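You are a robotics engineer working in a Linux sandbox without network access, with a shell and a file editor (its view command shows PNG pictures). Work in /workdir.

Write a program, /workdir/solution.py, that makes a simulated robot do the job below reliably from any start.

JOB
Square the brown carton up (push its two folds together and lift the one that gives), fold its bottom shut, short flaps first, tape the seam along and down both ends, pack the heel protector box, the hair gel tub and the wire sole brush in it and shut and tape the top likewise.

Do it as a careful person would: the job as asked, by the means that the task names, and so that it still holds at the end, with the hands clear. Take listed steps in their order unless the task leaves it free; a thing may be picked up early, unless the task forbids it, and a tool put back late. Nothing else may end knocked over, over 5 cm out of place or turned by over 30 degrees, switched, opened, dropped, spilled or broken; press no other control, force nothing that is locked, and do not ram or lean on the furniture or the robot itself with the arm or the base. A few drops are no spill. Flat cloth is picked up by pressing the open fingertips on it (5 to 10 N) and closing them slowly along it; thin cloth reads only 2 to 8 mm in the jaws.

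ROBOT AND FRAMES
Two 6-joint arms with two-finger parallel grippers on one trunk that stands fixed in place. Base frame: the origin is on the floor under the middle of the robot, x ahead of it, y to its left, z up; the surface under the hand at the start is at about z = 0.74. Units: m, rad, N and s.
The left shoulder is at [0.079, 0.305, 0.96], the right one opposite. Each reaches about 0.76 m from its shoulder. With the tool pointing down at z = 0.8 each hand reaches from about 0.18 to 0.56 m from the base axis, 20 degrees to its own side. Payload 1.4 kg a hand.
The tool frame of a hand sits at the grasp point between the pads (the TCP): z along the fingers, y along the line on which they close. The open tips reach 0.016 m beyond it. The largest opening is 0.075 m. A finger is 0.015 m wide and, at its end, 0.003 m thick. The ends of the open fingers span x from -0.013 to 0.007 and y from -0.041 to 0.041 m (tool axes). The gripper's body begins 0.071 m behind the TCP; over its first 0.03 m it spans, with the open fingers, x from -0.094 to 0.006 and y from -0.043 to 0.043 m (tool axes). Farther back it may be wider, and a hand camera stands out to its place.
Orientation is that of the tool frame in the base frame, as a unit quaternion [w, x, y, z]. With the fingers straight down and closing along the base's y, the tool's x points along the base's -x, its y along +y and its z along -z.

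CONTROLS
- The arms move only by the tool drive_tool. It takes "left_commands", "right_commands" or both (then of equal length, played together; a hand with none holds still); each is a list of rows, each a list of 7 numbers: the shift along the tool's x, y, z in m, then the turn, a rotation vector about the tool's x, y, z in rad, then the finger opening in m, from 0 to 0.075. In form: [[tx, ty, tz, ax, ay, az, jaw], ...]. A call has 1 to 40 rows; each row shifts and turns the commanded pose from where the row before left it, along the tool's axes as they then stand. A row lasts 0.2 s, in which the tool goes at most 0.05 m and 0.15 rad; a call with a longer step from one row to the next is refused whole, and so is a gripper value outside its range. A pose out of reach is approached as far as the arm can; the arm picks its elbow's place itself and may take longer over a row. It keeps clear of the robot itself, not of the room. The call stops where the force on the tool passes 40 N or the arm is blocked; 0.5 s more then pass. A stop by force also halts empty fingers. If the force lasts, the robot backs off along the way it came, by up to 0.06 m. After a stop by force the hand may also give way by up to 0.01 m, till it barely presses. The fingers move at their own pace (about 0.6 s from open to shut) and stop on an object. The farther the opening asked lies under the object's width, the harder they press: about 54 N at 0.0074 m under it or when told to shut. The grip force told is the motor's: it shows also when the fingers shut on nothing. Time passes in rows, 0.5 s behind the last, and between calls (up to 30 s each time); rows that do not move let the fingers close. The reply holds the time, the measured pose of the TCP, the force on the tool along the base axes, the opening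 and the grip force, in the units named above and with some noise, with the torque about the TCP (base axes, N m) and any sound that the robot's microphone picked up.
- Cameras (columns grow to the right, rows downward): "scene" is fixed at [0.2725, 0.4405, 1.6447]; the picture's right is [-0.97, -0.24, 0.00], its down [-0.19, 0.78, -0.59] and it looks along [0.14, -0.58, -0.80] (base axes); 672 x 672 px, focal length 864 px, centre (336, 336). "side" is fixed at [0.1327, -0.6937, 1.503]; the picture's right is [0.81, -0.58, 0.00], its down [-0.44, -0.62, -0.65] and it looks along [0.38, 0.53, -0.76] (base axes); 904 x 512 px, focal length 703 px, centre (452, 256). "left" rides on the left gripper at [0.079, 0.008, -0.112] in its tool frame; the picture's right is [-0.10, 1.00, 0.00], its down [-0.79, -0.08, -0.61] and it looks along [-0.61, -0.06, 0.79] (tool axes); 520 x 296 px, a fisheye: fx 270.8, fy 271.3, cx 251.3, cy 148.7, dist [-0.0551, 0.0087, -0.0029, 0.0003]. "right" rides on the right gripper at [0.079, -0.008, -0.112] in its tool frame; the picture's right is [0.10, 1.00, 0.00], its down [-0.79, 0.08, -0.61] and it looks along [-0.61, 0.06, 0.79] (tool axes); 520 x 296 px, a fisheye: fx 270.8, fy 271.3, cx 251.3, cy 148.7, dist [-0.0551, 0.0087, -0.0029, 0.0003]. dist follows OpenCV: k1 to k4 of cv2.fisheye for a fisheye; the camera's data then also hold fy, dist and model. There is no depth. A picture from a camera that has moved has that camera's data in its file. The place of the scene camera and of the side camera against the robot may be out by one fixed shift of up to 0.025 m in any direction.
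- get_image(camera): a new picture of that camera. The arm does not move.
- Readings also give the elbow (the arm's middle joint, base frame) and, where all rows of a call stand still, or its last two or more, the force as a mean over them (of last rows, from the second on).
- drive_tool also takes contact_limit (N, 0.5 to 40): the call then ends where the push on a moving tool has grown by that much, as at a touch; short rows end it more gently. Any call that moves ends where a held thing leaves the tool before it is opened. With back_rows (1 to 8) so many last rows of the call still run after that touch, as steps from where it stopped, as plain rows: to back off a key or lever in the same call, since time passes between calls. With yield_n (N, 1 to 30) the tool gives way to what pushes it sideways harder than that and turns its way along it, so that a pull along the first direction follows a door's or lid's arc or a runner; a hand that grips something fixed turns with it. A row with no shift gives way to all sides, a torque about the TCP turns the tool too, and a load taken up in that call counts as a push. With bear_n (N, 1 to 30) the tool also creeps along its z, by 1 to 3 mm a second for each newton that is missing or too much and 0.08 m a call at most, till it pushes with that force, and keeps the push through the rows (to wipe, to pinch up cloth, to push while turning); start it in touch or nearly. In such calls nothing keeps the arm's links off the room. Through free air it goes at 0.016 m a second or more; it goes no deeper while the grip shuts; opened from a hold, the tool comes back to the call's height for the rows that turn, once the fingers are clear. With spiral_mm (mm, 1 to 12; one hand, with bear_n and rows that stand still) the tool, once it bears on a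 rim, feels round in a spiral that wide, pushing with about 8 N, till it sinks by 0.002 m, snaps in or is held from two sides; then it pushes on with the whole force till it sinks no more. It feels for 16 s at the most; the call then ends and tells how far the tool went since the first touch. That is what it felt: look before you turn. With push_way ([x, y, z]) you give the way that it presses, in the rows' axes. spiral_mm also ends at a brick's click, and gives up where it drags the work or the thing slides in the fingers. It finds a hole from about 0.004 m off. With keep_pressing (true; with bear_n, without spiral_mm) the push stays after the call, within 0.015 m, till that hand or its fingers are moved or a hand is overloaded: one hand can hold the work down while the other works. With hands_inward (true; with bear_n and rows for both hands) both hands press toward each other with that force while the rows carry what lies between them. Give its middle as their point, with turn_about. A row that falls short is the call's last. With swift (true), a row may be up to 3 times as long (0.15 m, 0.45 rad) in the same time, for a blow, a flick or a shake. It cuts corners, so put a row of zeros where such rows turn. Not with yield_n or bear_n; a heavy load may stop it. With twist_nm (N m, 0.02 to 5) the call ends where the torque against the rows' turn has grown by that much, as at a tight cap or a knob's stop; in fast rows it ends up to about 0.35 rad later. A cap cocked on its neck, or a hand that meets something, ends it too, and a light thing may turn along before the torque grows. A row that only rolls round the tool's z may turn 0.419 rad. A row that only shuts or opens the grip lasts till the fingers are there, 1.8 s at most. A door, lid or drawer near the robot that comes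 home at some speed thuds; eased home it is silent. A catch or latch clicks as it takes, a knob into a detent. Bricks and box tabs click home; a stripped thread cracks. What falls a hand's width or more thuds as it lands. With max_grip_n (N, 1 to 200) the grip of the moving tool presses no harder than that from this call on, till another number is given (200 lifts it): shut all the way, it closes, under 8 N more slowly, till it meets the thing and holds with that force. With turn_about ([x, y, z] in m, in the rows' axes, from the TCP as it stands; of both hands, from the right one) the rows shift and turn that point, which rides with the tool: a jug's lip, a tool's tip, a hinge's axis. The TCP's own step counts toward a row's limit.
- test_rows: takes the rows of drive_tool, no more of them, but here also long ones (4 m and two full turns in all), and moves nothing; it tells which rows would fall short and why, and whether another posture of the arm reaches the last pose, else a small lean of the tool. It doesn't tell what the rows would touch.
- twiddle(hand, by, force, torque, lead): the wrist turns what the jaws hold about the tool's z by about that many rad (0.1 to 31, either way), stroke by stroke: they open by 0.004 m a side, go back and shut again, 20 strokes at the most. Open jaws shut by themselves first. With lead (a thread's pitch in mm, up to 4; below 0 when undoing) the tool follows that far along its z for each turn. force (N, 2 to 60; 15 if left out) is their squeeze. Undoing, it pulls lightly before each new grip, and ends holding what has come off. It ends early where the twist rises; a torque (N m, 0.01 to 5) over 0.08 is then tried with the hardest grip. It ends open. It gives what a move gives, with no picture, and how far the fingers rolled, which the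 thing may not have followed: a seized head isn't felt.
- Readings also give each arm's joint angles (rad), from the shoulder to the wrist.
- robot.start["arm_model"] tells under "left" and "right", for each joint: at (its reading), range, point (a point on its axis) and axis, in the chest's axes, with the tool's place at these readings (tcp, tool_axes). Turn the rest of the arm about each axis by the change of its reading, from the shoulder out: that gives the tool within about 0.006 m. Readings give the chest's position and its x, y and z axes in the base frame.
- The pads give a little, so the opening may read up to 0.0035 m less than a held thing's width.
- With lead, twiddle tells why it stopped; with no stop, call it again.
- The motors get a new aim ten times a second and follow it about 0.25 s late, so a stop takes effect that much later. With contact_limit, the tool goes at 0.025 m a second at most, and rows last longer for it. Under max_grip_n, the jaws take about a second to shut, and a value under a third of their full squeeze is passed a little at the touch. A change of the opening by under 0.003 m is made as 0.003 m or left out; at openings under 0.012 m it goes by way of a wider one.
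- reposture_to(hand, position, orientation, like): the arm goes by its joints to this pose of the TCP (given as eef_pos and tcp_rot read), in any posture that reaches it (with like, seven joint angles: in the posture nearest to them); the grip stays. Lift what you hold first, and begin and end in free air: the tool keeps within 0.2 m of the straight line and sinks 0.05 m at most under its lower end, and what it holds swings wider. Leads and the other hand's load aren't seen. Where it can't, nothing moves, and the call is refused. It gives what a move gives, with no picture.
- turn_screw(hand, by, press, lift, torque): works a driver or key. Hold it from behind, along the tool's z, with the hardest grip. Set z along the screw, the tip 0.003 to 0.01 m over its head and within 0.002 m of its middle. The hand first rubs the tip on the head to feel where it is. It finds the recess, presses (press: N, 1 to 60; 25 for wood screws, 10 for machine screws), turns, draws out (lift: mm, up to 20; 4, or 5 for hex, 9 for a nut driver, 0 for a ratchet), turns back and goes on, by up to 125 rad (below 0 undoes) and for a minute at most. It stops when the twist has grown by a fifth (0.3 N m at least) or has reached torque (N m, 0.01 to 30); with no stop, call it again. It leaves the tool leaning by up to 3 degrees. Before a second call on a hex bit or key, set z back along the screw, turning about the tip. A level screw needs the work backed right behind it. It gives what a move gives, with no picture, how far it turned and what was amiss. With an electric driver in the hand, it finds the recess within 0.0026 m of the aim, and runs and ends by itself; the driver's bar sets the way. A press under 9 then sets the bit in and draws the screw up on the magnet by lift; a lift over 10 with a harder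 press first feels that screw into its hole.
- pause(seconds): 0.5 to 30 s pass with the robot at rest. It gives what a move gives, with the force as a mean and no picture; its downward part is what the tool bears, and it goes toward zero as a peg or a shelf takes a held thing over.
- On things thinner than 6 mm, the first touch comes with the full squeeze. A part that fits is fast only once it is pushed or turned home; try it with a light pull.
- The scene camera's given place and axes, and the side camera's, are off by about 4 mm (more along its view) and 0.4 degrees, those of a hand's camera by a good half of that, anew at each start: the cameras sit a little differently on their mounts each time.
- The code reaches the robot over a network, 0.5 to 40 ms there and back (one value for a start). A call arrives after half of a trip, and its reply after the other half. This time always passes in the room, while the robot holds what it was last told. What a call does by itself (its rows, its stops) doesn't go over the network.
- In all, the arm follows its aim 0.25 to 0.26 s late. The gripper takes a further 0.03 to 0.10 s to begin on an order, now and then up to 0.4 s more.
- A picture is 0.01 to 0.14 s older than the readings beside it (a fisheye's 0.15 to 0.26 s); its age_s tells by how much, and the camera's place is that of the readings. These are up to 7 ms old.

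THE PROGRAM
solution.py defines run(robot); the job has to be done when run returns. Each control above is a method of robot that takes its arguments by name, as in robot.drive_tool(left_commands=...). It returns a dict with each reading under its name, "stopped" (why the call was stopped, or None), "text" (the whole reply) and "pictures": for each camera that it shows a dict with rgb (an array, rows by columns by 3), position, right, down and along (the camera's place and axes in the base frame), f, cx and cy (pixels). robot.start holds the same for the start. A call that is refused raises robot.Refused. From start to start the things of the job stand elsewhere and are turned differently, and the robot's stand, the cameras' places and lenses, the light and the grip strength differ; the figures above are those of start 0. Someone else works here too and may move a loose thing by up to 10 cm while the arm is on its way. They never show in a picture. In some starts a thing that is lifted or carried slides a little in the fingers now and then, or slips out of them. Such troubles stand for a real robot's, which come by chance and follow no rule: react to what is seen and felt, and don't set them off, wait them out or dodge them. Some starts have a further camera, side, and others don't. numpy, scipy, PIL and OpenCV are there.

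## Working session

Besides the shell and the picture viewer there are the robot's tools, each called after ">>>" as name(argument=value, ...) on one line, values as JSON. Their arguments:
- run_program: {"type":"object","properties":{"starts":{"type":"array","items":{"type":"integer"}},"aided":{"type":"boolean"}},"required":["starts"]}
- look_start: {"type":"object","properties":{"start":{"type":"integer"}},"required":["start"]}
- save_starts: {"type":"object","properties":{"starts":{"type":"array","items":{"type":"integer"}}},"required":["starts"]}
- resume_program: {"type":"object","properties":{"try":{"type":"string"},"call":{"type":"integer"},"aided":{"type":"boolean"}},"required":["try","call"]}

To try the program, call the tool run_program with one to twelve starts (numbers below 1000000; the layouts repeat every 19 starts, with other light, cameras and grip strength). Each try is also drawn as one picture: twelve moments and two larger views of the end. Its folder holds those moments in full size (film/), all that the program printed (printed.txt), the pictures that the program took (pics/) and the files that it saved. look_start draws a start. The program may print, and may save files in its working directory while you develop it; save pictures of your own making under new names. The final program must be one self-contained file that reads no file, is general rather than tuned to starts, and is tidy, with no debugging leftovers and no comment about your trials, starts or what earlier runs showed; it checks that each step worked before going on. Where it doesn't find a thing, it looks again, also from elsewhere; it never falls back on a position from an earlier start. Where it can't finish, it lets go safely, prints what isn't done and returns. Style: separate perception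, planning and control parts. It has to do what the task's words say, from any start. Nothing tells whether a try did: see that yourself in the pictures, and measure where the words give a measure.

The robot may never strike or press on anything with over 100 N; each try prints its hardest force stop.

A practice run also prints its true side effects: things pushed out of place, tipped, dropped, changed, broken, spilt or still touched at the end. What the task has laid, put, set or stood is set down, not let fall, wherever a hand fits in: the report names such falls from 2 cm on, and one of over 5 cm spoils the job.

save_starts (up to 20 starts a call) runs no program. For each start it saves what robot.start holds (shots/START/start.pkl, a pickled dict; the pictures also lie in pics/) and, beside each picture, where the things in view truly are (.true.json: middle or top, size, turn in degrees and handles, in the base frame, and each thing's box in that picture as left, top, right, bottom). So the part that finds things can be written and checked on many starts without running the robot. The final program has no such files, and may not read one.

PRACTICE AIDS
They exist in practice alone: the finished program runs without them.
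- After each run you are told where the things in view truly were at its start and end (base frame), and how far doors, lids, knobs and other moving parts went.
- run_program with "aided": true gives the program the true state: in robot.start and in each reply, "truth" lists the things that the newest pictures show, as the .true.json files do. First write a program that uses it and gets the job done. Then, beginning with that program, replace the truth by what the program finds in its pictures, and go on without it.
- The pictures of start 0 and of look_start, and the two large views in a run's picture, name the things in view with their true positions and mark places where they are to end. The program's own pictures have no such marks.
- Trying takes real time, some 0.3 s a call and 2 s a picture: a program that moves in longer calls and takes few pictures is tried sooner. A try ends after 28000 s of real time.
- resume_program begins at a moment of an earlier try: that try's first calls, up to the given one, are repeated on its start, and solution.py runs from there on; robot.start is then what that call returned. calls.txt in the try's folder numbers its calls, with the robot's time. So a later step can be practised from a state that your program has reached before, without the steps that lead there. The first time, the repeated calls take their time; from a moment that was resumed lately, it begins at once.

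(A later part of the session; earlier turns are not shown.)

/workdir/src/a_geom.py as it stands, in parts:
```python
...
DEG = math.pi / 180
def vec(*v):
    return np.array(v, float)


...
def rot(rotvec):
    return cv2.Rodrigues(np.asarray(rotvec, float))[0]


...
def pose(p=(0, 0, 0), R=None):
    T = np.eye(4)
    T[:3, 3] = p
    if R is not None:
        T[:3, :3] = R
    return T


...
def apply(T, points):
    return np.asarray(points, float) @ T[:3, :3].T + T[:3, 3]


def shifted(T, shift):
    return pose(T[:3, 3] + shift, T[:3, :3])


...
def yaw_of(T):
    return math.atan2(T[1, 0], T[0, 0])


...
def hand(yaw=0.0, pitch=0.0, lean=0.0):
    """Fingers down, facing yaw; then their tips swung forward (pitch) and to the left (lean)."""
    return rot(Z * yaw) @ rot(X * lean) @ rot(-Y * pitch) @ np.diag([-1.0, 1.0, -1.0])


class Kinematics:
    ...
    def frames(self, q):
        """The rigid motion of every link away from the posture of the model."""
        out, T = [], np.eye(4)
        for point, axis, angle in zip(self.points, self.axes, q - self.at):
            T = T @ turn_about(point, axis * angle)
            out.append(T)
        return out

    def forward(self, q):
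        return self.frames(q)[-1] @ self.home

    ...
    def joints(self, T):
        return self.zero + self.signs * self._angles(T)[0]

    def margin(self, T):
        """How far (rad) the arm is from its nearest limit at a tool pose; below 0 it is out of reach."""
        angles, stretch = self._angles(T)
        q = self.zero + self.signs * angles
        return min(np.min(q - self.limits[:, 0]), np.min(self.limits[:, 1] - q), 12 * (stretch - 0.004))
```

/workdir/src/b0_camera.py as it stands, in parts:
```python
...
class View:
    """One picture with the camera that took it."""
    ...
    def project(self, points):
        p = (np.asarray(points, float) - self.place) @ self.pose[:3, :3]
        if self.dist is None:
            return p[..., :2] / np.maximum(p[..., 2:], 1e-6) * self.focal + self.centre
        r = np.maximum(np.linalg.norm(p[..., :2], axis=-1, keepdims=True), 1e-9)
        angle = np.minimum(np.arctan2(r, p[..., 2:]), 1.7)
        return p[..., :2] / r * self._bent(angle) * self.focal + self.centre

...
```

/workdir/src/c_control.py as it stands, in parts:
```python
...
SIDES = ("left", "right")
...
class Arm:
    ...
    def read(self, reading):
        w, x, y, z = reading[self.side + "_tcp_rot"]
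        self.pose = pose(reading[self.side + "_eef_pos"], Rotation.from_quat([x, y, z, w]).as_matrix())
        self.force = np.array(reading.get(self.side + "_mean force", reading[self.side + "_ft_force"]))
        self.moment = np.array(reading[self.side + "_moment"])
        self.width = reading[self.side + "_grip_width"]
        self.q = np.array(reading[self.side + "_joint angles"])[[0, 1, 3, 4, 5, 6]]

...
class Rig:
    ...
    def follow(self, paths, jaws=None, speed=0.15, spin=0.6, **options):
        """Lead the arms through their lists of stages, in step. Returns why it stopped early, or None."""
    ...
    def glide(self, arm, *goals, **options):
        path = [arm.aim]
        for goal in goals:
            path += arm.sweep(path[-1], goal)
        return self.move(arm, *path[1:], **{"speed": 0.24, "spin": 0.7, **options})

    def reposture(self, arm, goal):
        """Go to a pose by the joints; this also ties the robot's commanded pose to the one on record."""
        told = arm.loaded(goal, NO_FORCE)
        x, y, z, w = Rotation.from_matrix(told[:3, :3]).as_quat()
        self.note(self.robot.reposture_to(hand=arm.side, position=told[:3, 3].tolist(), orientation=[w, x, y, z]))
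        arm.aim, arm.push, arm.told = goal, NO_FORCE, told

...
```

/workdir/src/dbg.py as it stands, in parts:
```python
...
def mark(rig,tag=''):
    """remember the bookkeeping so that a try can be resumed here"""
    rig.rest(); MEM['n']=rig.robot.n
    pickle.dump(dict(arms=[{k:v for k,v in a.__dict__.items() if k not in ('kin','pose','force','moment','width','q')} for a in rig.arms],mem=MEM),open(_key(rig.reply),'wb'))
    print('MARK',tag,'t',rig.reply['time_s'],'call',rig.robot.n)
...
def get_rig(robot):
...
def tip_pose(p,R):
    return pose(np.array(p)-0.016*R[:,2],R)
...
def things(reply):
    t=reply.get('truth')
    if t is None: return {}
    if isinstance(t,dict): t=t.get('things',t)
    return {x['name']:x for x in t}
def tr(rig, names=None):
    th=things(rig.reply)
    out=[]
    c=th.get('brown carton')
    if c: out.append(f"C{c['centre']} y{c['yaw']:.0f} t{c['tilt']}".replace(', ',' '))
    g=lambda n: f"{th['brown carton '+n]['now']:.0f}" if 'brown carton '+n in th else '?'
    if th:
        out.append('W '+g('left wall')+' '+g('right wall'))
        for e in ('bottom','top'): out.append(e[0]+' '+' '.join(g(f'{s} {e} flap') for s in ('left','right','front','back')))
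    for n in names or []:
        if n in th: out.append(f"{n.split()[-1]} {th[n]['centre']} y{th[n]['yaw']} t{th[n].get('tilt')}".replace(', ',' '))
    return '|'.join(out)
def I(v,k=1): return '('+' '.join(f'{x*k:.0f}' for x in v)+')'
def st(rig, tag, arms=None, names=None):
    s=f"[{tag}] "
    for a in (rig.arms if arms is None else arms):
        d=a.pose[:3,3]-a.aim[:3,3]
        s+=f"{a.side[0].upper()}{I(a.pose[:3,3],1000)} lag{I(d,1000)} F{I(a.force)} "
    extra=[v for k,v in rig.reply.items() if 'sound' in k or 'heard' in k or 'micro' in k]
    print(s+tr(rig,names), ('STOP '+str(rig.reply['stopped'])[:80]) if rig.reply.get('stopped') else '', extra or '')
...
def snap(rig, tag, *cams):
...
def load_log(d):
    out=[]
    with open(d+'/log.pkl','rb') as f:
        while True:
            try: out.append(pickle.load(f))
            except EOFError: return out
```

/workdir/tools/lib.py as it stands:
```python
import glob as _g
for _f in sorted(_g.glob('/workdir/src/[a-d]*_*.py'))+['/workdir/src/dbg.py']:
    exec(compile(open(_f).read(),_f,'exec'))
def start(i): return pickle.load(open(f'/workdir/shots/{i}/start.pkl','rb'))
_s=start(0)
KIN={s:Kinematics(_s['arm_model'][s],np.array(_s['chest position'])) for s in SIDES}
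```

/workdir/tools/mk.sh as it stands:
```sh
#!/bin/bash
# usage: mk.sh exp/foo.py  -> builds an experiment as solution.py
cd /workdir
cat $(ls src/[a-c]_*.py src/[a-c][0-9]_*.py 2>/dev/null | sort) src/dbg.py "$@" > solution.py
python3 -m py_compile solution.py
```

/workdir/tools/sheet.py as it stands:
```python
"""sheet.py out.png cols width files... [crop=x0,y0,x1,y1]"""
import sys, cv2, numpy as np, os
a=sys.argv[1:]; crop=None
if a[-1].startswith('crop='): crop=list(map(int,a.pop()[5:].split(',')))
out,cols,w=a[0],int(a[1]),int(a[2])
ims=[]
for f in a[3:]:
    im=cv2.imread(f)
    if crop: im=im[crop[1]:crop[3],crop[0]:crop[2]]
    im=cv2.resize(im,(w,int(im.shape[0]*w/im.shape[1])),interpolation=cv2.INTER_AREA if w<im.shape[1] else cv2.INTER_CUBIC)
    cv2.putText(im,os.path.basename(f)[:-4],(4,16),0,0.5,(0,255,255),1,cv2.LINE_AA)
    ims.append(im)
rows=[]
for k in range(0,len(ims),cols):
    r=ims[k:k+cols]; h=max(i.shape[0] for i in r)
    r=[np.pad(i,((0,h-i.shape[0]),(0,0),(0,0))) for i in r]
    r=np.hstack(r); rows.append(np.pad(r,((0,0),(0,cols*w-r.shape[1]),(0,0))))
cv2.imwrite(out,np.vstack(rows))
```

View /workdir/tmp/a.png

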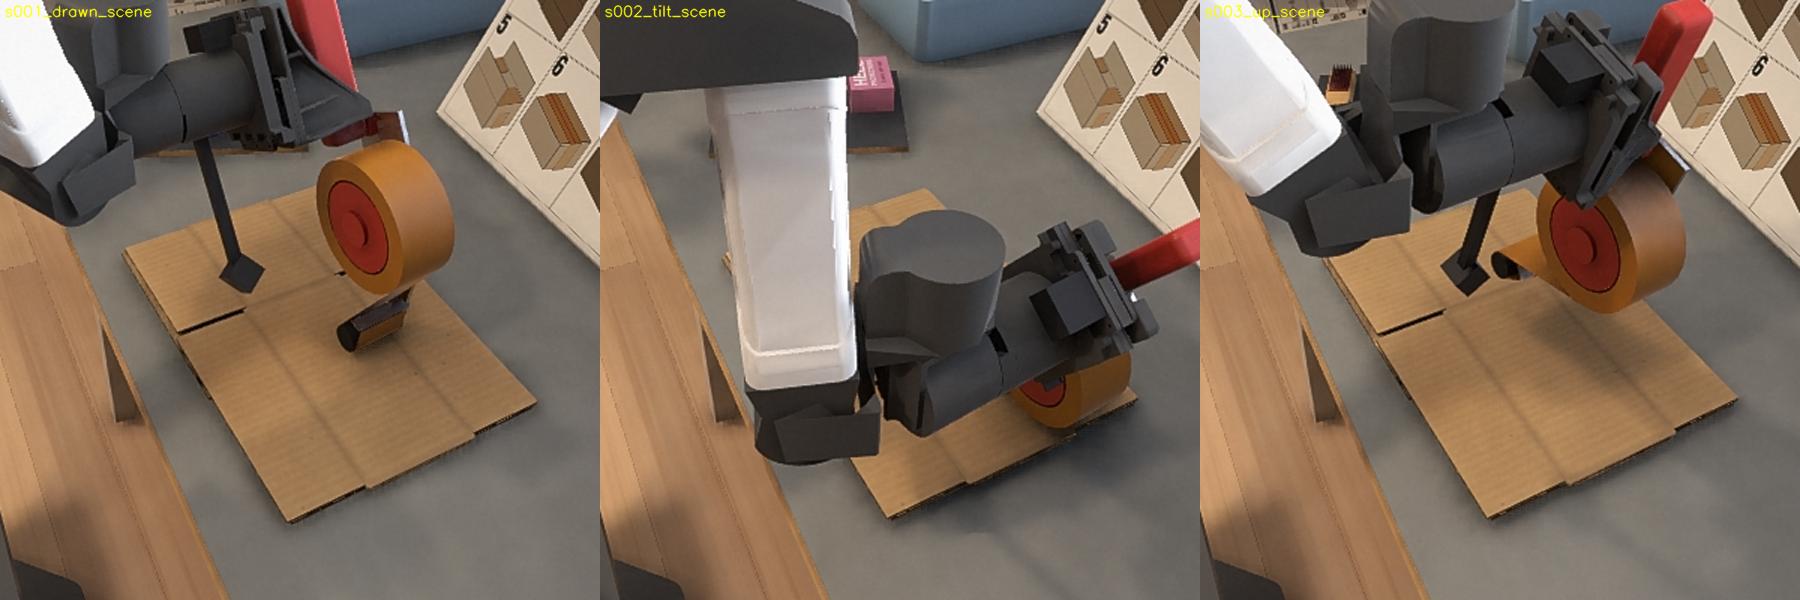

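```bash
cd /workdir && tail -4 runs/011_start15/calls.txt | cut -c1-200; tail -8 runs/011_start15/printed.txt; cat exp/e2.py exp/e3.py; ls runs/011_start15; python3 - <<'EOF'
exec(open('/workdir/tools/lib.py').read())
e=load_log('runs/011_start15')[-1]
for k,v in e['truth'].items(): print(k, {a:b for a,b in v.items() if a in('centre','yaw','tilt','now','pivot','axis','handles')})
print(e['left']['pose'][:3,3],e['right']['pose'][:3,3])
EOF
```

```text
75 91.2 s pause
76 95.7 s pause
77 95.8 s get_image
78 95.8 s get_image
[left away] L(389 202 868) lag(0 -0 -2) F(2 0 -3) R(448 -182 883) lag(6 7 16) F(2 -1 6) C[0.414 -0.111 0.742] y-86 t0|W 105 105|b 0 0 0 0|t 0 ? 0 0  
[th120] R(447 -154 872) lag(6 8 16) F(-1 0 4) C[0.414 -0.111 0.742] y-86 t0|W 119 119|b 0 0 0 0|t 0 ? 0 0  
[th135] R(446 -129 852) lag(7 12 17) F(-6 1 4) C[0.414 -0.112 0.742] y-86 t0|W 135 135|b 0 0 0 0|t 0 ? 0 0  
[th145] R(445 -124 850) lag(7 4 33) F(-4 -4 12) C[0.414 -0.112 0.742] y-86 t0|W 135 135|b 0 0 0 0|t 0 ? 0 0  
MARK  t 82.6 call 26
[free] R(454 -261 937) lag(-0 1 -4) F(-1 0 -2) C[0.413 -0.108 0.742] y-86 t0|W 86 86|b 0 0 ? 0|t 0 0 0 0  
86.4
86.4
def W(rig): return things(rig.reply)['brown carton left wall']['now']
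def run(robot):
    rig=get_rig(robot); L,R=rig.arms
    b=R.pose.copy(); U=vec(0.07,-1,0)
    def at(th): return shifted(b,0.13*(U*(math.cos(th*DEG)-math.cos(106*DEG))+Z*(math.sin(th*DEG)-math.sin(106*DEG))))
    def rad(th): return U*math.cos(th*DEG)+Z*math.sin(th*DEG)
    def tan(th): return -U*math.sin(th*DEG)+Z*math.cos(th*DEG)
    rig.move(R,R.loaded(b,-rad(106)*5+tan(106)*1.5))
    rig.move(L,shifted(L.pose,vec(0,0.07,0.03)),shifted(L.pose,vec(-0.05,0.2,0.12)),speed=0.1); st(rig,'left away')
    for th in (120,135,145):
        rig.move(R,R.loaded(at(th),-rad(th)*4+tan(th)*1.5),speed=0.05); st(rig,f'th{th}',[R])
    mark(rig)
    snap(rig,'d','scene','side')
    rig.move(R,*[shifted(at(th),Z*0.01) for th in (130,110,90,70)],shifted(at(70),Z*0.06),speed=0.08); st(rig,'free',[R])
    for k in range(2):
        rig.rest(4); print(W(rig))
    snap(rig,'e','scene','side')
def run(robot):
    rig=get_rig(robot); L,R=rig.arms
    C=MEM['C']; yaw=yaw_of(C)+90*DEG
    l0,r0=L.told.copy(),R.told.copy()
    rng=np.random.default_rng(0)
    for k in range(22):
        d=vec(rng.uniform(-.02,.02),rng.uniform(-.01,.03),rng.uniform(-.045,-.02)); w=rng.uniform(-.1,.1,3)
        m=vec(1,-1,1)
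        rig.follow({L:[pose(l0[:3,3]+d,rot(w)@l0[:3,:3])],R:[pose(r0[:3,3]+d*m,rot(w)@r0[:3,:3])]},speed=0.1)
        rig.follow({L:[L.told]*4,R:[R.told]*4})
calls.txt
film
film.png
log.pkl
pics
printed.txt
s001_d_scene.pkl
s001_d_scene.png
s002_d_side.pkl
s002_d_side.png
s003_e_scene.pkl
s003_e_scene.png
s004_e_side.pkl
s004_e_side.png
solution.py
brown carton {'centre': [0.413, -0.108, 0.742], 'yaw': -86.0, 'tilt': 0}
heel protector box {'centre': [0.568, 0.175, 0.764], 'yaw': 72.0, 'tilt': 0}
brown carton inside {'yaw': -86.0}
hair gel tub {'centre': [0.479, 0.206, 0.774], 'yaw': 96.0, 'tilt': 82}
wire sole brush {'centre': [0.416, 0.207, 0.761], 'yaw': 66.0, 'tilt': 0}
brown carton right wall {'centre': [0.421, -0.213, 0.808], 'axis': [-1.0, -0.08, 0.0], 'pivot': [0.421, -0.208, 0.743], 'now': 86.4}
brown carton right top flap {'centre': [0.498, -0.207, 0.808], 'handles': [[0.523, -0.205, 0.808]], 'axis': [0.0, -0.06, 1.0], 'pivot': [0.465, -0.21, 0.808], 'now': 0.0}
brown carton back wall {'centre': [0.413, -0.116, 0.875], 'axis': [-1.0, -0.08, 0.0], 'pivot': [0.421, -0.216, 0.873], 'now': 93.6}
goods board {'centre': [0.492, 0.177, 0.744], 'yaw': 69.0, 'tilt': 0}
brown carton back top flap {'centre': [0.495, -0.109, 0.875], 'handles': [[0.519, -0.108, 0.875]], 'axis': [-0.08, 1.0, 0.0], 'pivot': [0.461, -0.112, 0.875], 'now': 0.0}
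brown carton right bottom flap {'centre': [0.344, -0.219, 0.808], 'handles': [[0.319, -0.22, 0.788]], 'axis': [0.0, 0.06, -1.0], 'pivot': [0.377, -0.217, 0.808], 'now': 0.1}
brown carton back bottom flap {'centre': [0.332, -0.122, 0.875], 'handles': [[0.31, -0.156, 0.875]], 'axis': [0.08, -1.0, 0.0], 'pivot': [0.365, -0.12, 0.875], 'now': 0.0}
brown carton left wall {'centre': [0.405, -0.01, 0.809], 'axis': [-1.0, -0.08, 0.0], 'pivot': [0.406, -0.016, 0.873], 'now': 86.4}
brown carton left top flap {'centre': [0.482, -0.004, 0.809], 'handles': [[0.507, -0.002, 0.809]], 'axis': [0.0, 0.06, -1.0], 'pivot': [0.449, -0.007, 0.809], 'now': 0.0}
brown carton left bottom flap {'centre': [0.328, -0.016, 0.809], 'handles': [[0.303, -0.02, 0.829]], 'axis': [0.0, -0.06, 1.0], 'pivot': [0.361, -0.014, 0.809], 'now': 0.0}
brown carton front top flap {'centre': [0.494, -0.101, 0.742], 'handles': [[0.519, -0.1, 0.742]], 'axis': [0.08, -1.0, 0.0], 'pivot': [0.461, -0.104, 0.742], 'now': 0.2}
[0.3895 0.2022 0.8681] [ 0.4538 -0.2612  0.9366]
```

```bash
cd /workdir && cat > tmp/t.py <<'EOF'
exec(open('/workdir/tools/lib.py').read())
def squeeze(c,yaw,side,lam,alpha,roll):
    # carton centre c; yaw 0 = long axis along y
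    s=1 if side=='left' else -1
    R=rot(Z*yaw)@rot(-Y*alpha)@rot(-X*s*lam)@hand(roll*s)
    return tip_pose(c+rot(Z*yaw)@Y*s*0.104,R)
for roll in (90,-90):
  for lam in (35,45,55):
    print('roll',roll,'lam',lam, 'tool x left', squeeze(vec(.45,0,.81),0,'left',lam*DEG,0,roll*DEG)[:3,0])
    for x in (0.38,0.43,0.48,0.53):
        out=[]
        for y in (0,-0.1):
          ok=[a for a in range(-60,130,5) if min(KIN[s].margin(squeeze(vec(x,y,0.87),0,s,lam*DEG,a*DEG,roll*DEG)) for s in SIDES)>0.08]
          out.append((ok[0],ok[-1],len(ok)*5-5) if ok else None)
        print('   x',x,out)
EOF
python3 tmp/t.py
```

```text
roll 90 lam 35 tool x left [-0.     -0.8192  0.5736]
   x 0.38 [(-35, 65, 100), (50, 70, 20)]
   x 0.43 [(-30, 70, 100), (35, 70, 35)]
   x 0.48 [(-20, 75, 95), (-15, 75, 60)]
   x 0.53 [(-10, 80, 90), (-5, 80, 85)]
roll 90 lam 45 tool x left [-0.     -0.7071  0.7071]
   x 0.38 [(-40, 65, 105), (40, 65, 25)]
   x 0.43 [(-30, 70, 100), (30, 75, 45)]
   x 0.48 [(-25, 75, 100), (15, 80, 65)]
   x 0.53 [(-15, 85, 100), (-5, 85, 90)]
roll 90 lam 55 tool x left [-0.     -0.5736  0.8192]
   x 0.38 [(-45, 65, 110), (40, 65, 25)]
   x 0.43 [(-40, 75, 115), (35, 75, 40)]
   x 0.48 [(-30, 80, 110), (25, 80, 55)]
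   x 0.53 [(-20, 90, 110), (10, 90, 80)]
roll -90 lam 35 tool x left [-0.      0.8192 -0.5736]
   x 0.38 [(-30, 65, 95), (-25, 55, 80)]
   x 0.43 [(-20, 70, 90), (-15, 70, 85)]
   x 0.48 [(-15, 75, 90), (-10, 70, 80)]
   x 0.53 [(-5, 80, 85), (0, 75, 75)]
roll -90 lam 45 tool x left [-0.      0.7071 -0.7071]
   x 0.38 [(-35, 65, 100), (-25, 55, 80)]
   x 0.43 [(-25, 70, 95), (-20, 70, 90)]
   x 0.48 [(-20, 75, 95), (-10, 75, 85)]
   x 0.53 [(-5, 80, 85), (-5, 80, 85)]
roll -90 lam 55 tool x left [-0.      0.5736 -0.8192]
   x 0.38 [(-40, 65, 105), (-25, 65, 90)]
   x 0.43 [(-30, 65, 95), (-15, 70, 85)]
   x 0.48 [(-20, 75, 95), (-10, 75, 85)]
   x 0.53 [(-10, 80, 90), (-5, 80, 85)]
```

```bash
cd /workdir && cat >> src/dbg.py <<'EOF'

def true_box(th):
    """rigid frame of the squared carton: x left->right wall, z bottom->top"""
    P={}
    for e,s in (('bottom',-1),('top',1)):
        P[f'front {e} flap']=(0,0.065,s*0.048); P[f'back {e} flap']=(0,-0.065,s*0.048)
        P[f'left {e} flap']=(-0.1,0,s*0.044); P[f'right {e} flap']=(0.1,0,s*0.044)
    A=[];B=[]
    for k,p in P.items():
        if 'brown carton '+k in th: A.append(p); B.append(th['brown carton '+k]['pivot'])
    for k,p in (('',(0,0.0668,0)),(' left wall',(-0.1018,0,0)),(' right wall',(0.1018,0,0)),(' back wall',(0,-0.0668,0))):
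        if 'brown carton'+k in th: A.append(p); B.append(th['brown carton'+k]['centre'])
    A=np.array(A);B=np.array(B)
    if len(A)<3: return None
    R=Rotation.align_vectors(B-B.mean(0),A-A.mean(0))[0].as_matrix()
    return pose(B.mean(0)-R@A.mean(0),R)
def box_str(th):
    T=true_box(th)
    return '?' if T is None else f"box{I(T[:3,3],1000)} yaw{yaw_of(T)/DEG:.0f} up{I(T[:3,2],100)}"
EOF
python3 - <<'EOF'
s=open('/workdir/src/dbg.py').read()
s=s.replace("""    if c: out.append(f"C{c['centre']} y{c['yaw']:.0f} t{c['tilt']}".replace(', ',' '))""","""    w=th.get('brown carton left wall') or th.get('brown carton right wall')
    if w and w['now']>60: out.append(box_str(th))
    elif c: out.append(f"C{c['centre']} y{c['yaw']:.0f} t{c['tilt']}".replace(', ',' '))""")
open('/workdir/src/dbg.py','w').write(s)
EOF
cat > exp/t1.py <<'EOF'
def run(robot):
    rig=get_rig(robot); L,R=rig.arms
    snap(rig,'a','scene'); B=true_box(things(rig.reply)); c=B[:3,3]; yaw=yaw_of(B)+90*DEG; print(box_str(things(rig.reply)))
    def sq(c,s,alpha,out=0.0,F=0.0,lam=48*DEG):
        Rm=rot(Z*yaw)@rot(-Y*alpha)@rot(-X*s*lam)@hand(-90*DEG*s)
        n=rot(Z*yaw)@Y*s
        return (tip_pose(c+n*(0.106+out),Rm),-n*F)
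    both=lambda *st_: {L:[sq(a[0],1,*a[1:]) for a in st_],R:[sq(a[0],-1,*a[1:]) for a in st_]}
    a0=68*DEG
    for a,s in ((L,1),(R,-1)): rig.reposture(a,shifted(a.pose,Z*0.08))
    for a,s in ((L,1),(R,-1)): rig.glide(a,sq(c+Z*0.1,s,a0,0.04)[0])
    rig.follow(both((c,a0,0.03),(c,a0,0.0),(c,a0,0.0,5)),speed=0.08); st(rig,'squeeze'); snap(rig,'sq','scene','side')
    mark(rig)
    c1=vec(0.46,c[1],0.875)
    rig.follow(both((c+Z*0.03,a0,0,5))); st(rig,'lift')
    rig.follow(both(*[(c+Z*0.03+(c1-c-Z*0.03)*min(1,k/4),a0-k*10*DEG,0,5) for k in range(1,10)])); st(rig,'turned')
    c2=vec(0.46,c[1],0.852)
    rig.follow(both((c2,a0-90*DEG,0,5)),speed=0.05); st(rig,'down')
    rig.follow(both((c2,a0-90*DEG,0,0),(c2,a0-90*DEG,0.03),(c2+Z*0.05,0,0.07)),speed=0.08); st(rig,'free')
    mark(rig); snap(rig,'up','scene','side')
EOF
tools/mk.sh exp/t1.py
```

```text
(no output)
```

>>> resume_program(try="011_start15", call=76, aided=true)

```text
start 15: the program ran to its end; ended at 120 s after 16 calls; force stops 0; side effects: none; picture: runs/015_start15/film.png
truly, at the start (base frame, m): brown carton middle [0.442, -0.12, 0.742], turned -86.0 degrees; heel protector box middle [0.568, 0.175, 0.764], turned 72.0 degrees; brown carton inside top [0.4, -0.123, 0.808], turned -86.0 degrees; hair gel tub middle [0.475, 0.141, 0.766], turned 69.0 degrees; wire sole brush middle [0.416, 0.207, 0.761], turned 66.0 degrees; brown carton left bottom flap middle [0.362, -0.09, 0.748], turned to 0.0 degrees (shut 90.0, open 0.0); brown carton front bottom flap middle [0.361, -0.125, 0.742], turned to 0.0 degrees (shut 90.0, open 0.0); brown carton left wall middle [0.44, -0.085, 0.748], turned to 2.0 degrees (shut 90.0, open 0.0); goods board middle [0.492,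 0.177, 0.744], turned 69.0 degrees; brown carton back bottom flap middle [0.369, -0.255, 0.75], turned to 0.0 degrees (shut 90.0, open 0.0); brown carton right bottom flap middle [0.375, -0.29, 0.744], turned to -0.0 degrees (shut 90.0, open 0.0); brown carton back wall middle [0.45, -0.25, 0.75], turned to 178.0 degrees (shut 90.0, open 0.0); brown carton left top flap middle [0.517, -0.08, 0.748], turned to 0.0 degrees (shut 90.0, open 0.0); brown carton front top flap middle [0.523, -0.115, 0.742], turned to 0.0 degrees (shut 90.0, open 0.0); brown carton right wall middle [0.452, -0.285, 0.744], turned to 2.0 degrees (shut 90.0, open 0.0); brown carton back top flap middle [0.531, -0.245, 0.75], turned to 0.0 degrees (shut 90.0, open 0.0)
truly, at the end (base frame, m): brown carton middle [0.413, -0.108, 0.742], turned -86.0 degrees; heel protector box middle [0.568, 0.175, 0.764], turned 72.0 degrees; hair gel tub middle [0.479, 0.206, 0.774], turned 96.0 degrees; wire sole brush middle [0.416, 0.207, 0.761], turned 66.0 degrees; brown carton left wall middle [0.405, -0.01, 0.809], turned to 86.4 degrees (shut 90.0, open 0.0); brown carton left top flap middle [0.482, -0.004, 0.809], turned to 0.0 degrees (shut 90.0, open 0.0); brown carton right wall middle [0.421, -0.213, 0.808], turned to 86.4 degrees (shut 90.0, open 0.0); brown carton right top flap middle [0.498, -0.207, 0.808], turned to 0.0 degrees (shut 90.0, open 0.0); goods board middle [0.492, 0.177, 0.744], turned 69.0 degrees; brown carton left bottom flap middle [0.328, -0.016, 0.809], turned to 0.0 degrees (shut 90.0, open 0.0); brown carton right bottom flap middle [0.344, -0.219, 0.808], turned to 0.1 degrees (shut 90.0, open 0.0); red tape gun middle [0.48, -0.496, 0.769], turned 6.0 degrees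; brown carton back wall middle [0.413, -0.116, 0.875], turned to 93.6 degrees (shut 90.0, open 0.0); brown carton back top flap middle [0.495, -0.109, 0.875], turned to 0.0 degrees (shut 90.0, open 0.0); brown carton back bottom flap middle [0.332, -0.122, 0.875], turned to 0.0 degrees (shut 90.0, open 0.0); brown carton front top flap middle [0.494, -0.101, 0.742], turned to 0.2 degrees (shut 90.0, open 0.0)
truly, parts that move: brown carton left bottom flap turns from 90 (shut) to 0 (open) degrees: 0 at the start, 0 to 0 on the way, 0 at the end; brown carton front bottom flap turns from 90 (shut) to 0 (open) degrees: 0 at the start, 0 to 0.3 on the way, 0.3 at the end; brown carton left wall turns from 90 (shut) to 0 (open) degrees: 2 at the start, 2 to 135 on the way, 86.4 at the end; brown carton back bottom flap turns from 90 (shut) to 0 (open) degrees: 0 at the start, 0 to 0 on the way, 0 at the end; brown carton right bottom flap turns from 90 (shut) to 0 (open) degrees: -0 at the start, -0 to 0.1 on the way, 0.1 at the end; brown carton back wall turns from 90 (shut) to 0 (open) degrees: 178 at the start, 45 to 178 on the way, 93.6 at the end; brown carton left top flap turns from 90 (shut) to 0 (open) degrees: 0 at the start, 0 to 0 on the way, 0 at the end; brown carton front top flap turns from 90 (shut) to 0 (open) degrees: 0 at the start, 0 to 0.2 on the way, 0.2 at the end
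resume at [95.7     0.3899  0.2022  0.8685  0.4542 -0.2614  0.9372] nearest 0.15191507495966292
box(413 -112 809) yaw-86 up(100 8 0)
!!MARGIN left -0.117
[squeeze] L(392 36 837) lag(-2 31 24) F(0 1 3) R(413 -262 829) lag(1 -32 16) F(-0 -2 2) box(413 -112 809) yaw-86 up(100 8 0)|W 86 86|b 0 0 0 0|t 0 0 ? 0  
MARK  t 110.7 call 9
[lift] L(395 32 867) lag(1 28 24) F(1 -2 -5) R(417 -260 860) lag(5 -30 17) F(2 1 -4) box(413 -112 809) yaw-86 up(100 8 0)|W 86 86|b 0 0 0 0|t 0 0 ? 0  
!!MARGIN right -0.338
[turned] L(462 41 908) lag(7 35 23) F(6 -2 1) R(480 -260 906) lag(7 -30 21) F(-5 2 -0) box(413 -112 809) yaw-86 up(100 8 0)|W 86 86|b 0 0 0 0|t 0 0 ? 0  
!!MARGIN right -0.249
[down] L(464 42 888) lag(9 36 26) F(0 1 2) R(486 -260 886) lag(12 -31 24) F(0 -0 1) box(413 -112 809) yaw-86 up(100 8 0)|W 86 86|b 0 0 0 0|t 0 0 ? 0  
!!MARGIN right -0.349
[free] L(439 125 928) lag(-7 49 15) F(3 -2 0) R(469 -348 926) lag(-6 -49 13) F(2 -1 2) box(413 -112 809) yaw-86 up(100 8 0)|W 86 86|b 0 0 0 0|t 0 0 ? 0  
MARK  t 119.7 call 14
```

```bash
cd /workdir && python3 tools/sheet.py tmp/a.png 2 700 runs/015_start15/s002_sq_scene.png runs/015_start15/s003_sq_side.png; cat > tmp/t.py <<'EOF'
exec(open('/workdir/tools/lib.py').read())
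for e in load_log('runs/015_start15')[:4]:
  for s in SIDES:
    r=e[s]; k=KIN[s]
    print(round(e['t'],1),s,'q',r['q'],'q-told',r['q']-k.joints(r['told']),'F',I(r['F']), I(r['told'][:3,3]-r['aim'][:3,3],1000))
EOF
python3 tmp/t.py; cut -c1-150 runs/015_start15/calls.txt | tail -18
```

```text
102.8 left q [ 0.73   0.246  2.723 -1.14   1.503 -1.29 ] q-told [-0.0049  0.0033 -0.0015  0.0025 -0.0068  0.0049] F (2 -1 1) (0 0 0)
102.8 right q [-0.108  0.567  1.009  1.461  1.035 -0.101] q-told [ 0.001  -0.0092  0.0088 -0.0039  0.0005  0.0012] F (-4 1 -2) (0 0 0)
107.7 left q [ 0.73   0.246  2.723 -1.14   1.501 -1.29 ] q-told [-0.0049  0.0033 -0.0015  0.0025 -0.0088  0.0049] F (2 1 -0) (0 0 0)
107.7 right q [-0.309  0.086  2.69  -0.483  0.4   -1.951] q-told [ 0.0057  0.0008 -0.0038  0.0113  0.0071  0.003 ] F (3 -1 -2) (0 0 0)
109.5 left q [ 0.754  0.686  2.674 -1.524  1.525 -1.29 ] q-told [-0.097  -0.1393  0.1416  0.0631 -0.0038 -0.0192] F (0 1 3) (-8 -23 13)
109.5 right q [-0.286  0.579  2.742 -1.075  0.412 -1.911] q-told [-0.1564 -0.1707 -0.0343  0.3391 -0.0375 -0.1692] F (-0 -2 2) (-12 18 2)
111.4 left q [ 0.756  0.524  2.681 -1.375  1.527 -1.29 ] q-told [-0.095  -0.1467  0.1116  0.093  -0.0018 -0.0192] F (1 -2 -5) (-8 -23 13)
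111.4 right q [-0.274  0.401  2.749 -0.93   0.421 -1.894] q-told [-0.1444 -0.145  -0.0605  0.3141 -0.0285 -0.1522] F (2 1 -4) (-12 18 2)
75 91.2 s pause
76 95.7 s pause
77 95.8 s get_image
78 96.7 s reposture_to
79 97.6 s reposture_to
80 102.8 s drive_tool
81 107.7 s drive_tool
82 109.5 s drive_tool
83 109.5 s get_image
84 109.6 s get_image
85 110.7 s pause
86 111.4 s drive_tool
87 115.2 s drive_tool
88 116.3 s drive_tool
89 118.7 s drive_tool
90 119.7 s pause
91 119.8 s get_image
92 119.8 s get_image
```

View /workdir/tmp/a.png

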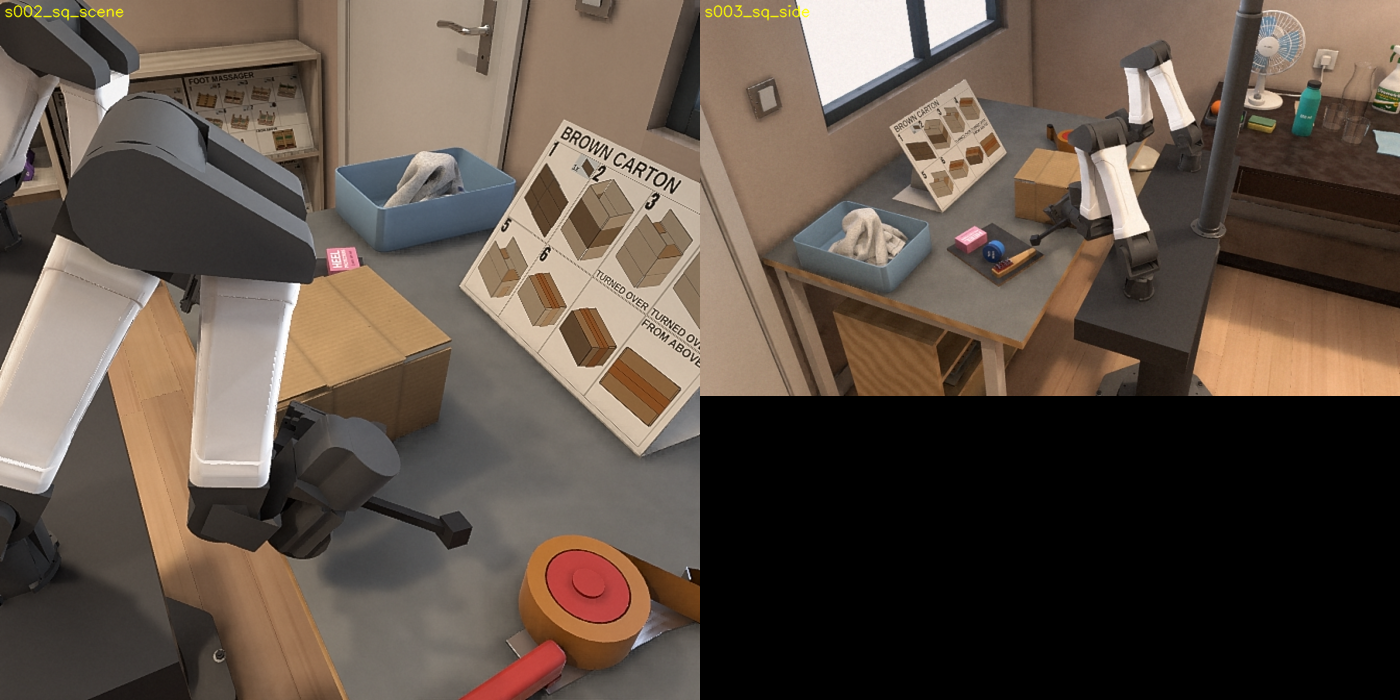

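```bash
cd /workdir && cat > tmp/t.py <<'EOF'
exec(open('/workdir/tools/lib.py').read())
L=load_log('runs/015_start15')
print(L[2]['left']['text']); print(L[4]['left']['text'])
print(start(0).keys())
EOF
python3 tmp/t.py; grep -n "^82" runs/015_start15/calls.txt | cut -c1-600
```

```text
time_s: 109.5
left_eef_pos: [0.3922, 0.0355, 0.837]
left_tcp_rot: [0.591, 0.684, 0.403, 0.143]
left_ft_force: [0.1, 0.8, 2.6]
left_moment: [0.05, 0.05, -0.03]
left_grip_width: 0.0
left_gripper_force: 46.2
left_joint angles: [0.754, 0.686, 0.0, 2.674, -1.524, 1.525, -1.29]
left_elbow: [0.196, 0.1719, 1.164]
left hand out of reach, approached as far as the arm can: row 6 (row 6: joint 4 at its end (1 is at the shoulder); short by 0.009 m and 0.017 rad)
right_eef_pos: [0.4133, -0.262, 0.8291]
right_tcp_rot: [-0.604, 0.711, -0.346, 0.099]
right_ft_force: [-0.5, -1.6, 2.3]
right_moment: [0.03, 0.07, 0.05]
right_grip_width: 0.0
right_gripper_force: 45.7
right_joint angles: [-0.286, 0.579, 0.0, 2.742, -1.075, 0.412, -1.911]
right_elbow: [0.218, -0.3459, 1.1812]
left joints allow a turn about the tool's z of: [0.0, -2.967]
right joints allow a turn about the tool's z of: [4.014, 0.0]
chest position: [0.0, 0.0001, 0.9599]
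chest axes: [[1.0, 0.0, 0.0], [0.0, 1.0, 0.0], [0.0, 0.0, 1.0]]
time_s: 115.2
left_eef_pos: [0.462, 0.0406, 0.9078]
left_tcp_rot: [0.25, 0.571, 0.704, -0.34]
left_ft_force: [6.3, -1.8, 1.4]
left_moment: [0.1, -0.05, 0.02]
left_grip_width: 0.0
left_gripper_force: 45.4
left_joint angles: [0.367, 0.628, 0.0, 1.41, 0.744, 0.757, -0.84]
left_elbow: [0.2229, 0.2368, 1.1739]
right_eef_pos: [0.4802, -0.2597, 0.9061]
right_tcp_rot: [0.252, -0.613, 0.665, 0.344]
right_ft_force: [-5.0, 1.5, -0.2]
right_moment: [0.04, -0.06, 0.02]
right_grip_width: 0.0
right_gripper_force: 45.3
right_joint angles: [-0.133, 0.824, 0.0, 1.079, 1.527, 0.726, -1.752]
right_elbow: [0.272, -0.3281, 1.139]
right hand out of reach, approached as far as the arm can: row 16 (row 16: joint 4 at its end (1 is at the shoulder); short by 0.003 m and 0.052 rad)
left joints allow a turn about the tool's z of: [1.222, -2.967]
right joints allow a turn about the tool's z of: [0.175, -0.175]
chest position: [0.0, 0.0001, 0.9599]
chest axes: [[1.0, 0.0, 0.0], [0.0, 1.0, 0.0], [0.0, 0.0, 1.0]]
dict_keys(['stopped', 'text', 'time_s', 'left_eef_pos', 'left_tcp_rot', 'left_ft_force', 'left_moment', 'left_grip_width', 'left_gripper_force', 'left_joint angles', 'left_elbow', 'right_eef_pos', 'right_tcp_rot', 'right_ft_force', 'right_moment', 'right_grip_width', 'right_gripper_force', 'right_joint angles', 'right_elbow', 'chest position', 'chest axes', 'pictures', 'arm_model'])
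82:82 109.5 s drive_tool
```

```bash
cd /workdir
cat > tmp/t.py <<'EOF'
exec(open('/workdir/tools/lib.py').read())
k=KIN['right']
print(k.at, k.links, k.shoulder); print(k.points); print(k.axes); print(k.home)
q0=vec(0,0,math.pi/2,0,math.pi/2,0)
F=k.frames(q0); print([I(apply(T,p),1000) for T,p in zip(F,k.points)], k.forward(q0))
def show(f,crop,out,sc=3):
    d=pickle.load(open(f,'rb')); v=View(d['pic'])
    im=cv2.resize(v.rgb[crop[1]:crop[3],crop[0]:crop[2],::-1],None,fx=sc,fy=sc,interpolation=cv2.INTER_CUBIC)
    P=lambda p:tuple(int(x) for x in (v.project(p)-crop[:2]+0.5)*sc)
    for s in SIDES:
        kk=KIN[s]; F=kk.frames(d['q'][s]); pts=[apply(T,p) for T,p in zip(F,kk.points)]
        for a,b in zip(pts,pts[1:]): cv2.line(im,P(a),P(b),(0,255,255),1)
        T=d['pose'][s]
        for p in ([0,0,0],kk.centre,[0.079,-0.008 if s=='right' else 0.008,-0.112]): cv2.circle(im,P(apply(T,p)),4,(0,0,255),-1)
        c=[[x,y,z] for x in(-0.094,0.006) for y in (-.043,.043) for z in(-0.071,-0.101)]
        for a in c:
            for b in c:
                if sum(np.array(a)!=b)==1: cv2.line(im,P(apply(T,a)),P(apply(T,b)),(0,255,0),1)
    cv2.imwrite(out,im)
show('runs/012_start15/s003_hang_scene.pkl',(0,50,450,450),'tmp/b1.png',2)
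show('runs/015_start15/s002_sq_scene.pkl',(50,200,500,600),'tmp/b2.png',2)
cv2.imwrite('tmp/a.png',np.hstack([cv2.imread('tmp/b1.png'),cv2.imread('tmp/b2.png')]))
EOF
python3 tmp/t.py
```

```text
[-0.1304  0.3285  1.5502  1.264   1.5769 -0.137 ] [np.float64(0.26402889993332174), np.float64(0.2522140955616874), np.float64(0.07396049315635729)] (np.float64(0.019969977466186582), np.float64(0.9598))
[[ 0.0601 -0.2999  0.9189]
 [ 0.0799 -0.3025  0.9598]
 [ 0.1644 -0.3135  1.2097]
 [ 0.4139 -0.3462  1.1926]
 [ 0.453  -0.3514  1.1186]
 [ 0.4137 -0.3465  1.0833]]
[[ 0.      0.      1.    ]
 [ 0.13    0.9915  0.    ]
 [ 0.13    0.9915  0.    ]
 [ 0.13    0.9915  0.    ]
 [-0.9915  0.13    0.001 ]
 [-0.0018 -0.0059 -1.    ]]
[[-1.     -0.0066 -0.0018  0.3695]
 [-0.0066  1.     -0.0059 -0.3475]
 [ 0.0018 -0.0059 -1.      0.9524]
 [ 0.      0.      0.      1.    ]]
['(60 -300 919)', '(80 -300 960)', '(80 -300 1224)', '(325 -300 1284)', '(399 -300 1323)', '(434 -300 1284)'] [[ 0.     -0.      1.      0.5654]
 [ 0.      1.      0.     -0.2998]
 [-1.      0.      0.      1.2398]
 [ 0.      0.      0.      1.    ]]
```

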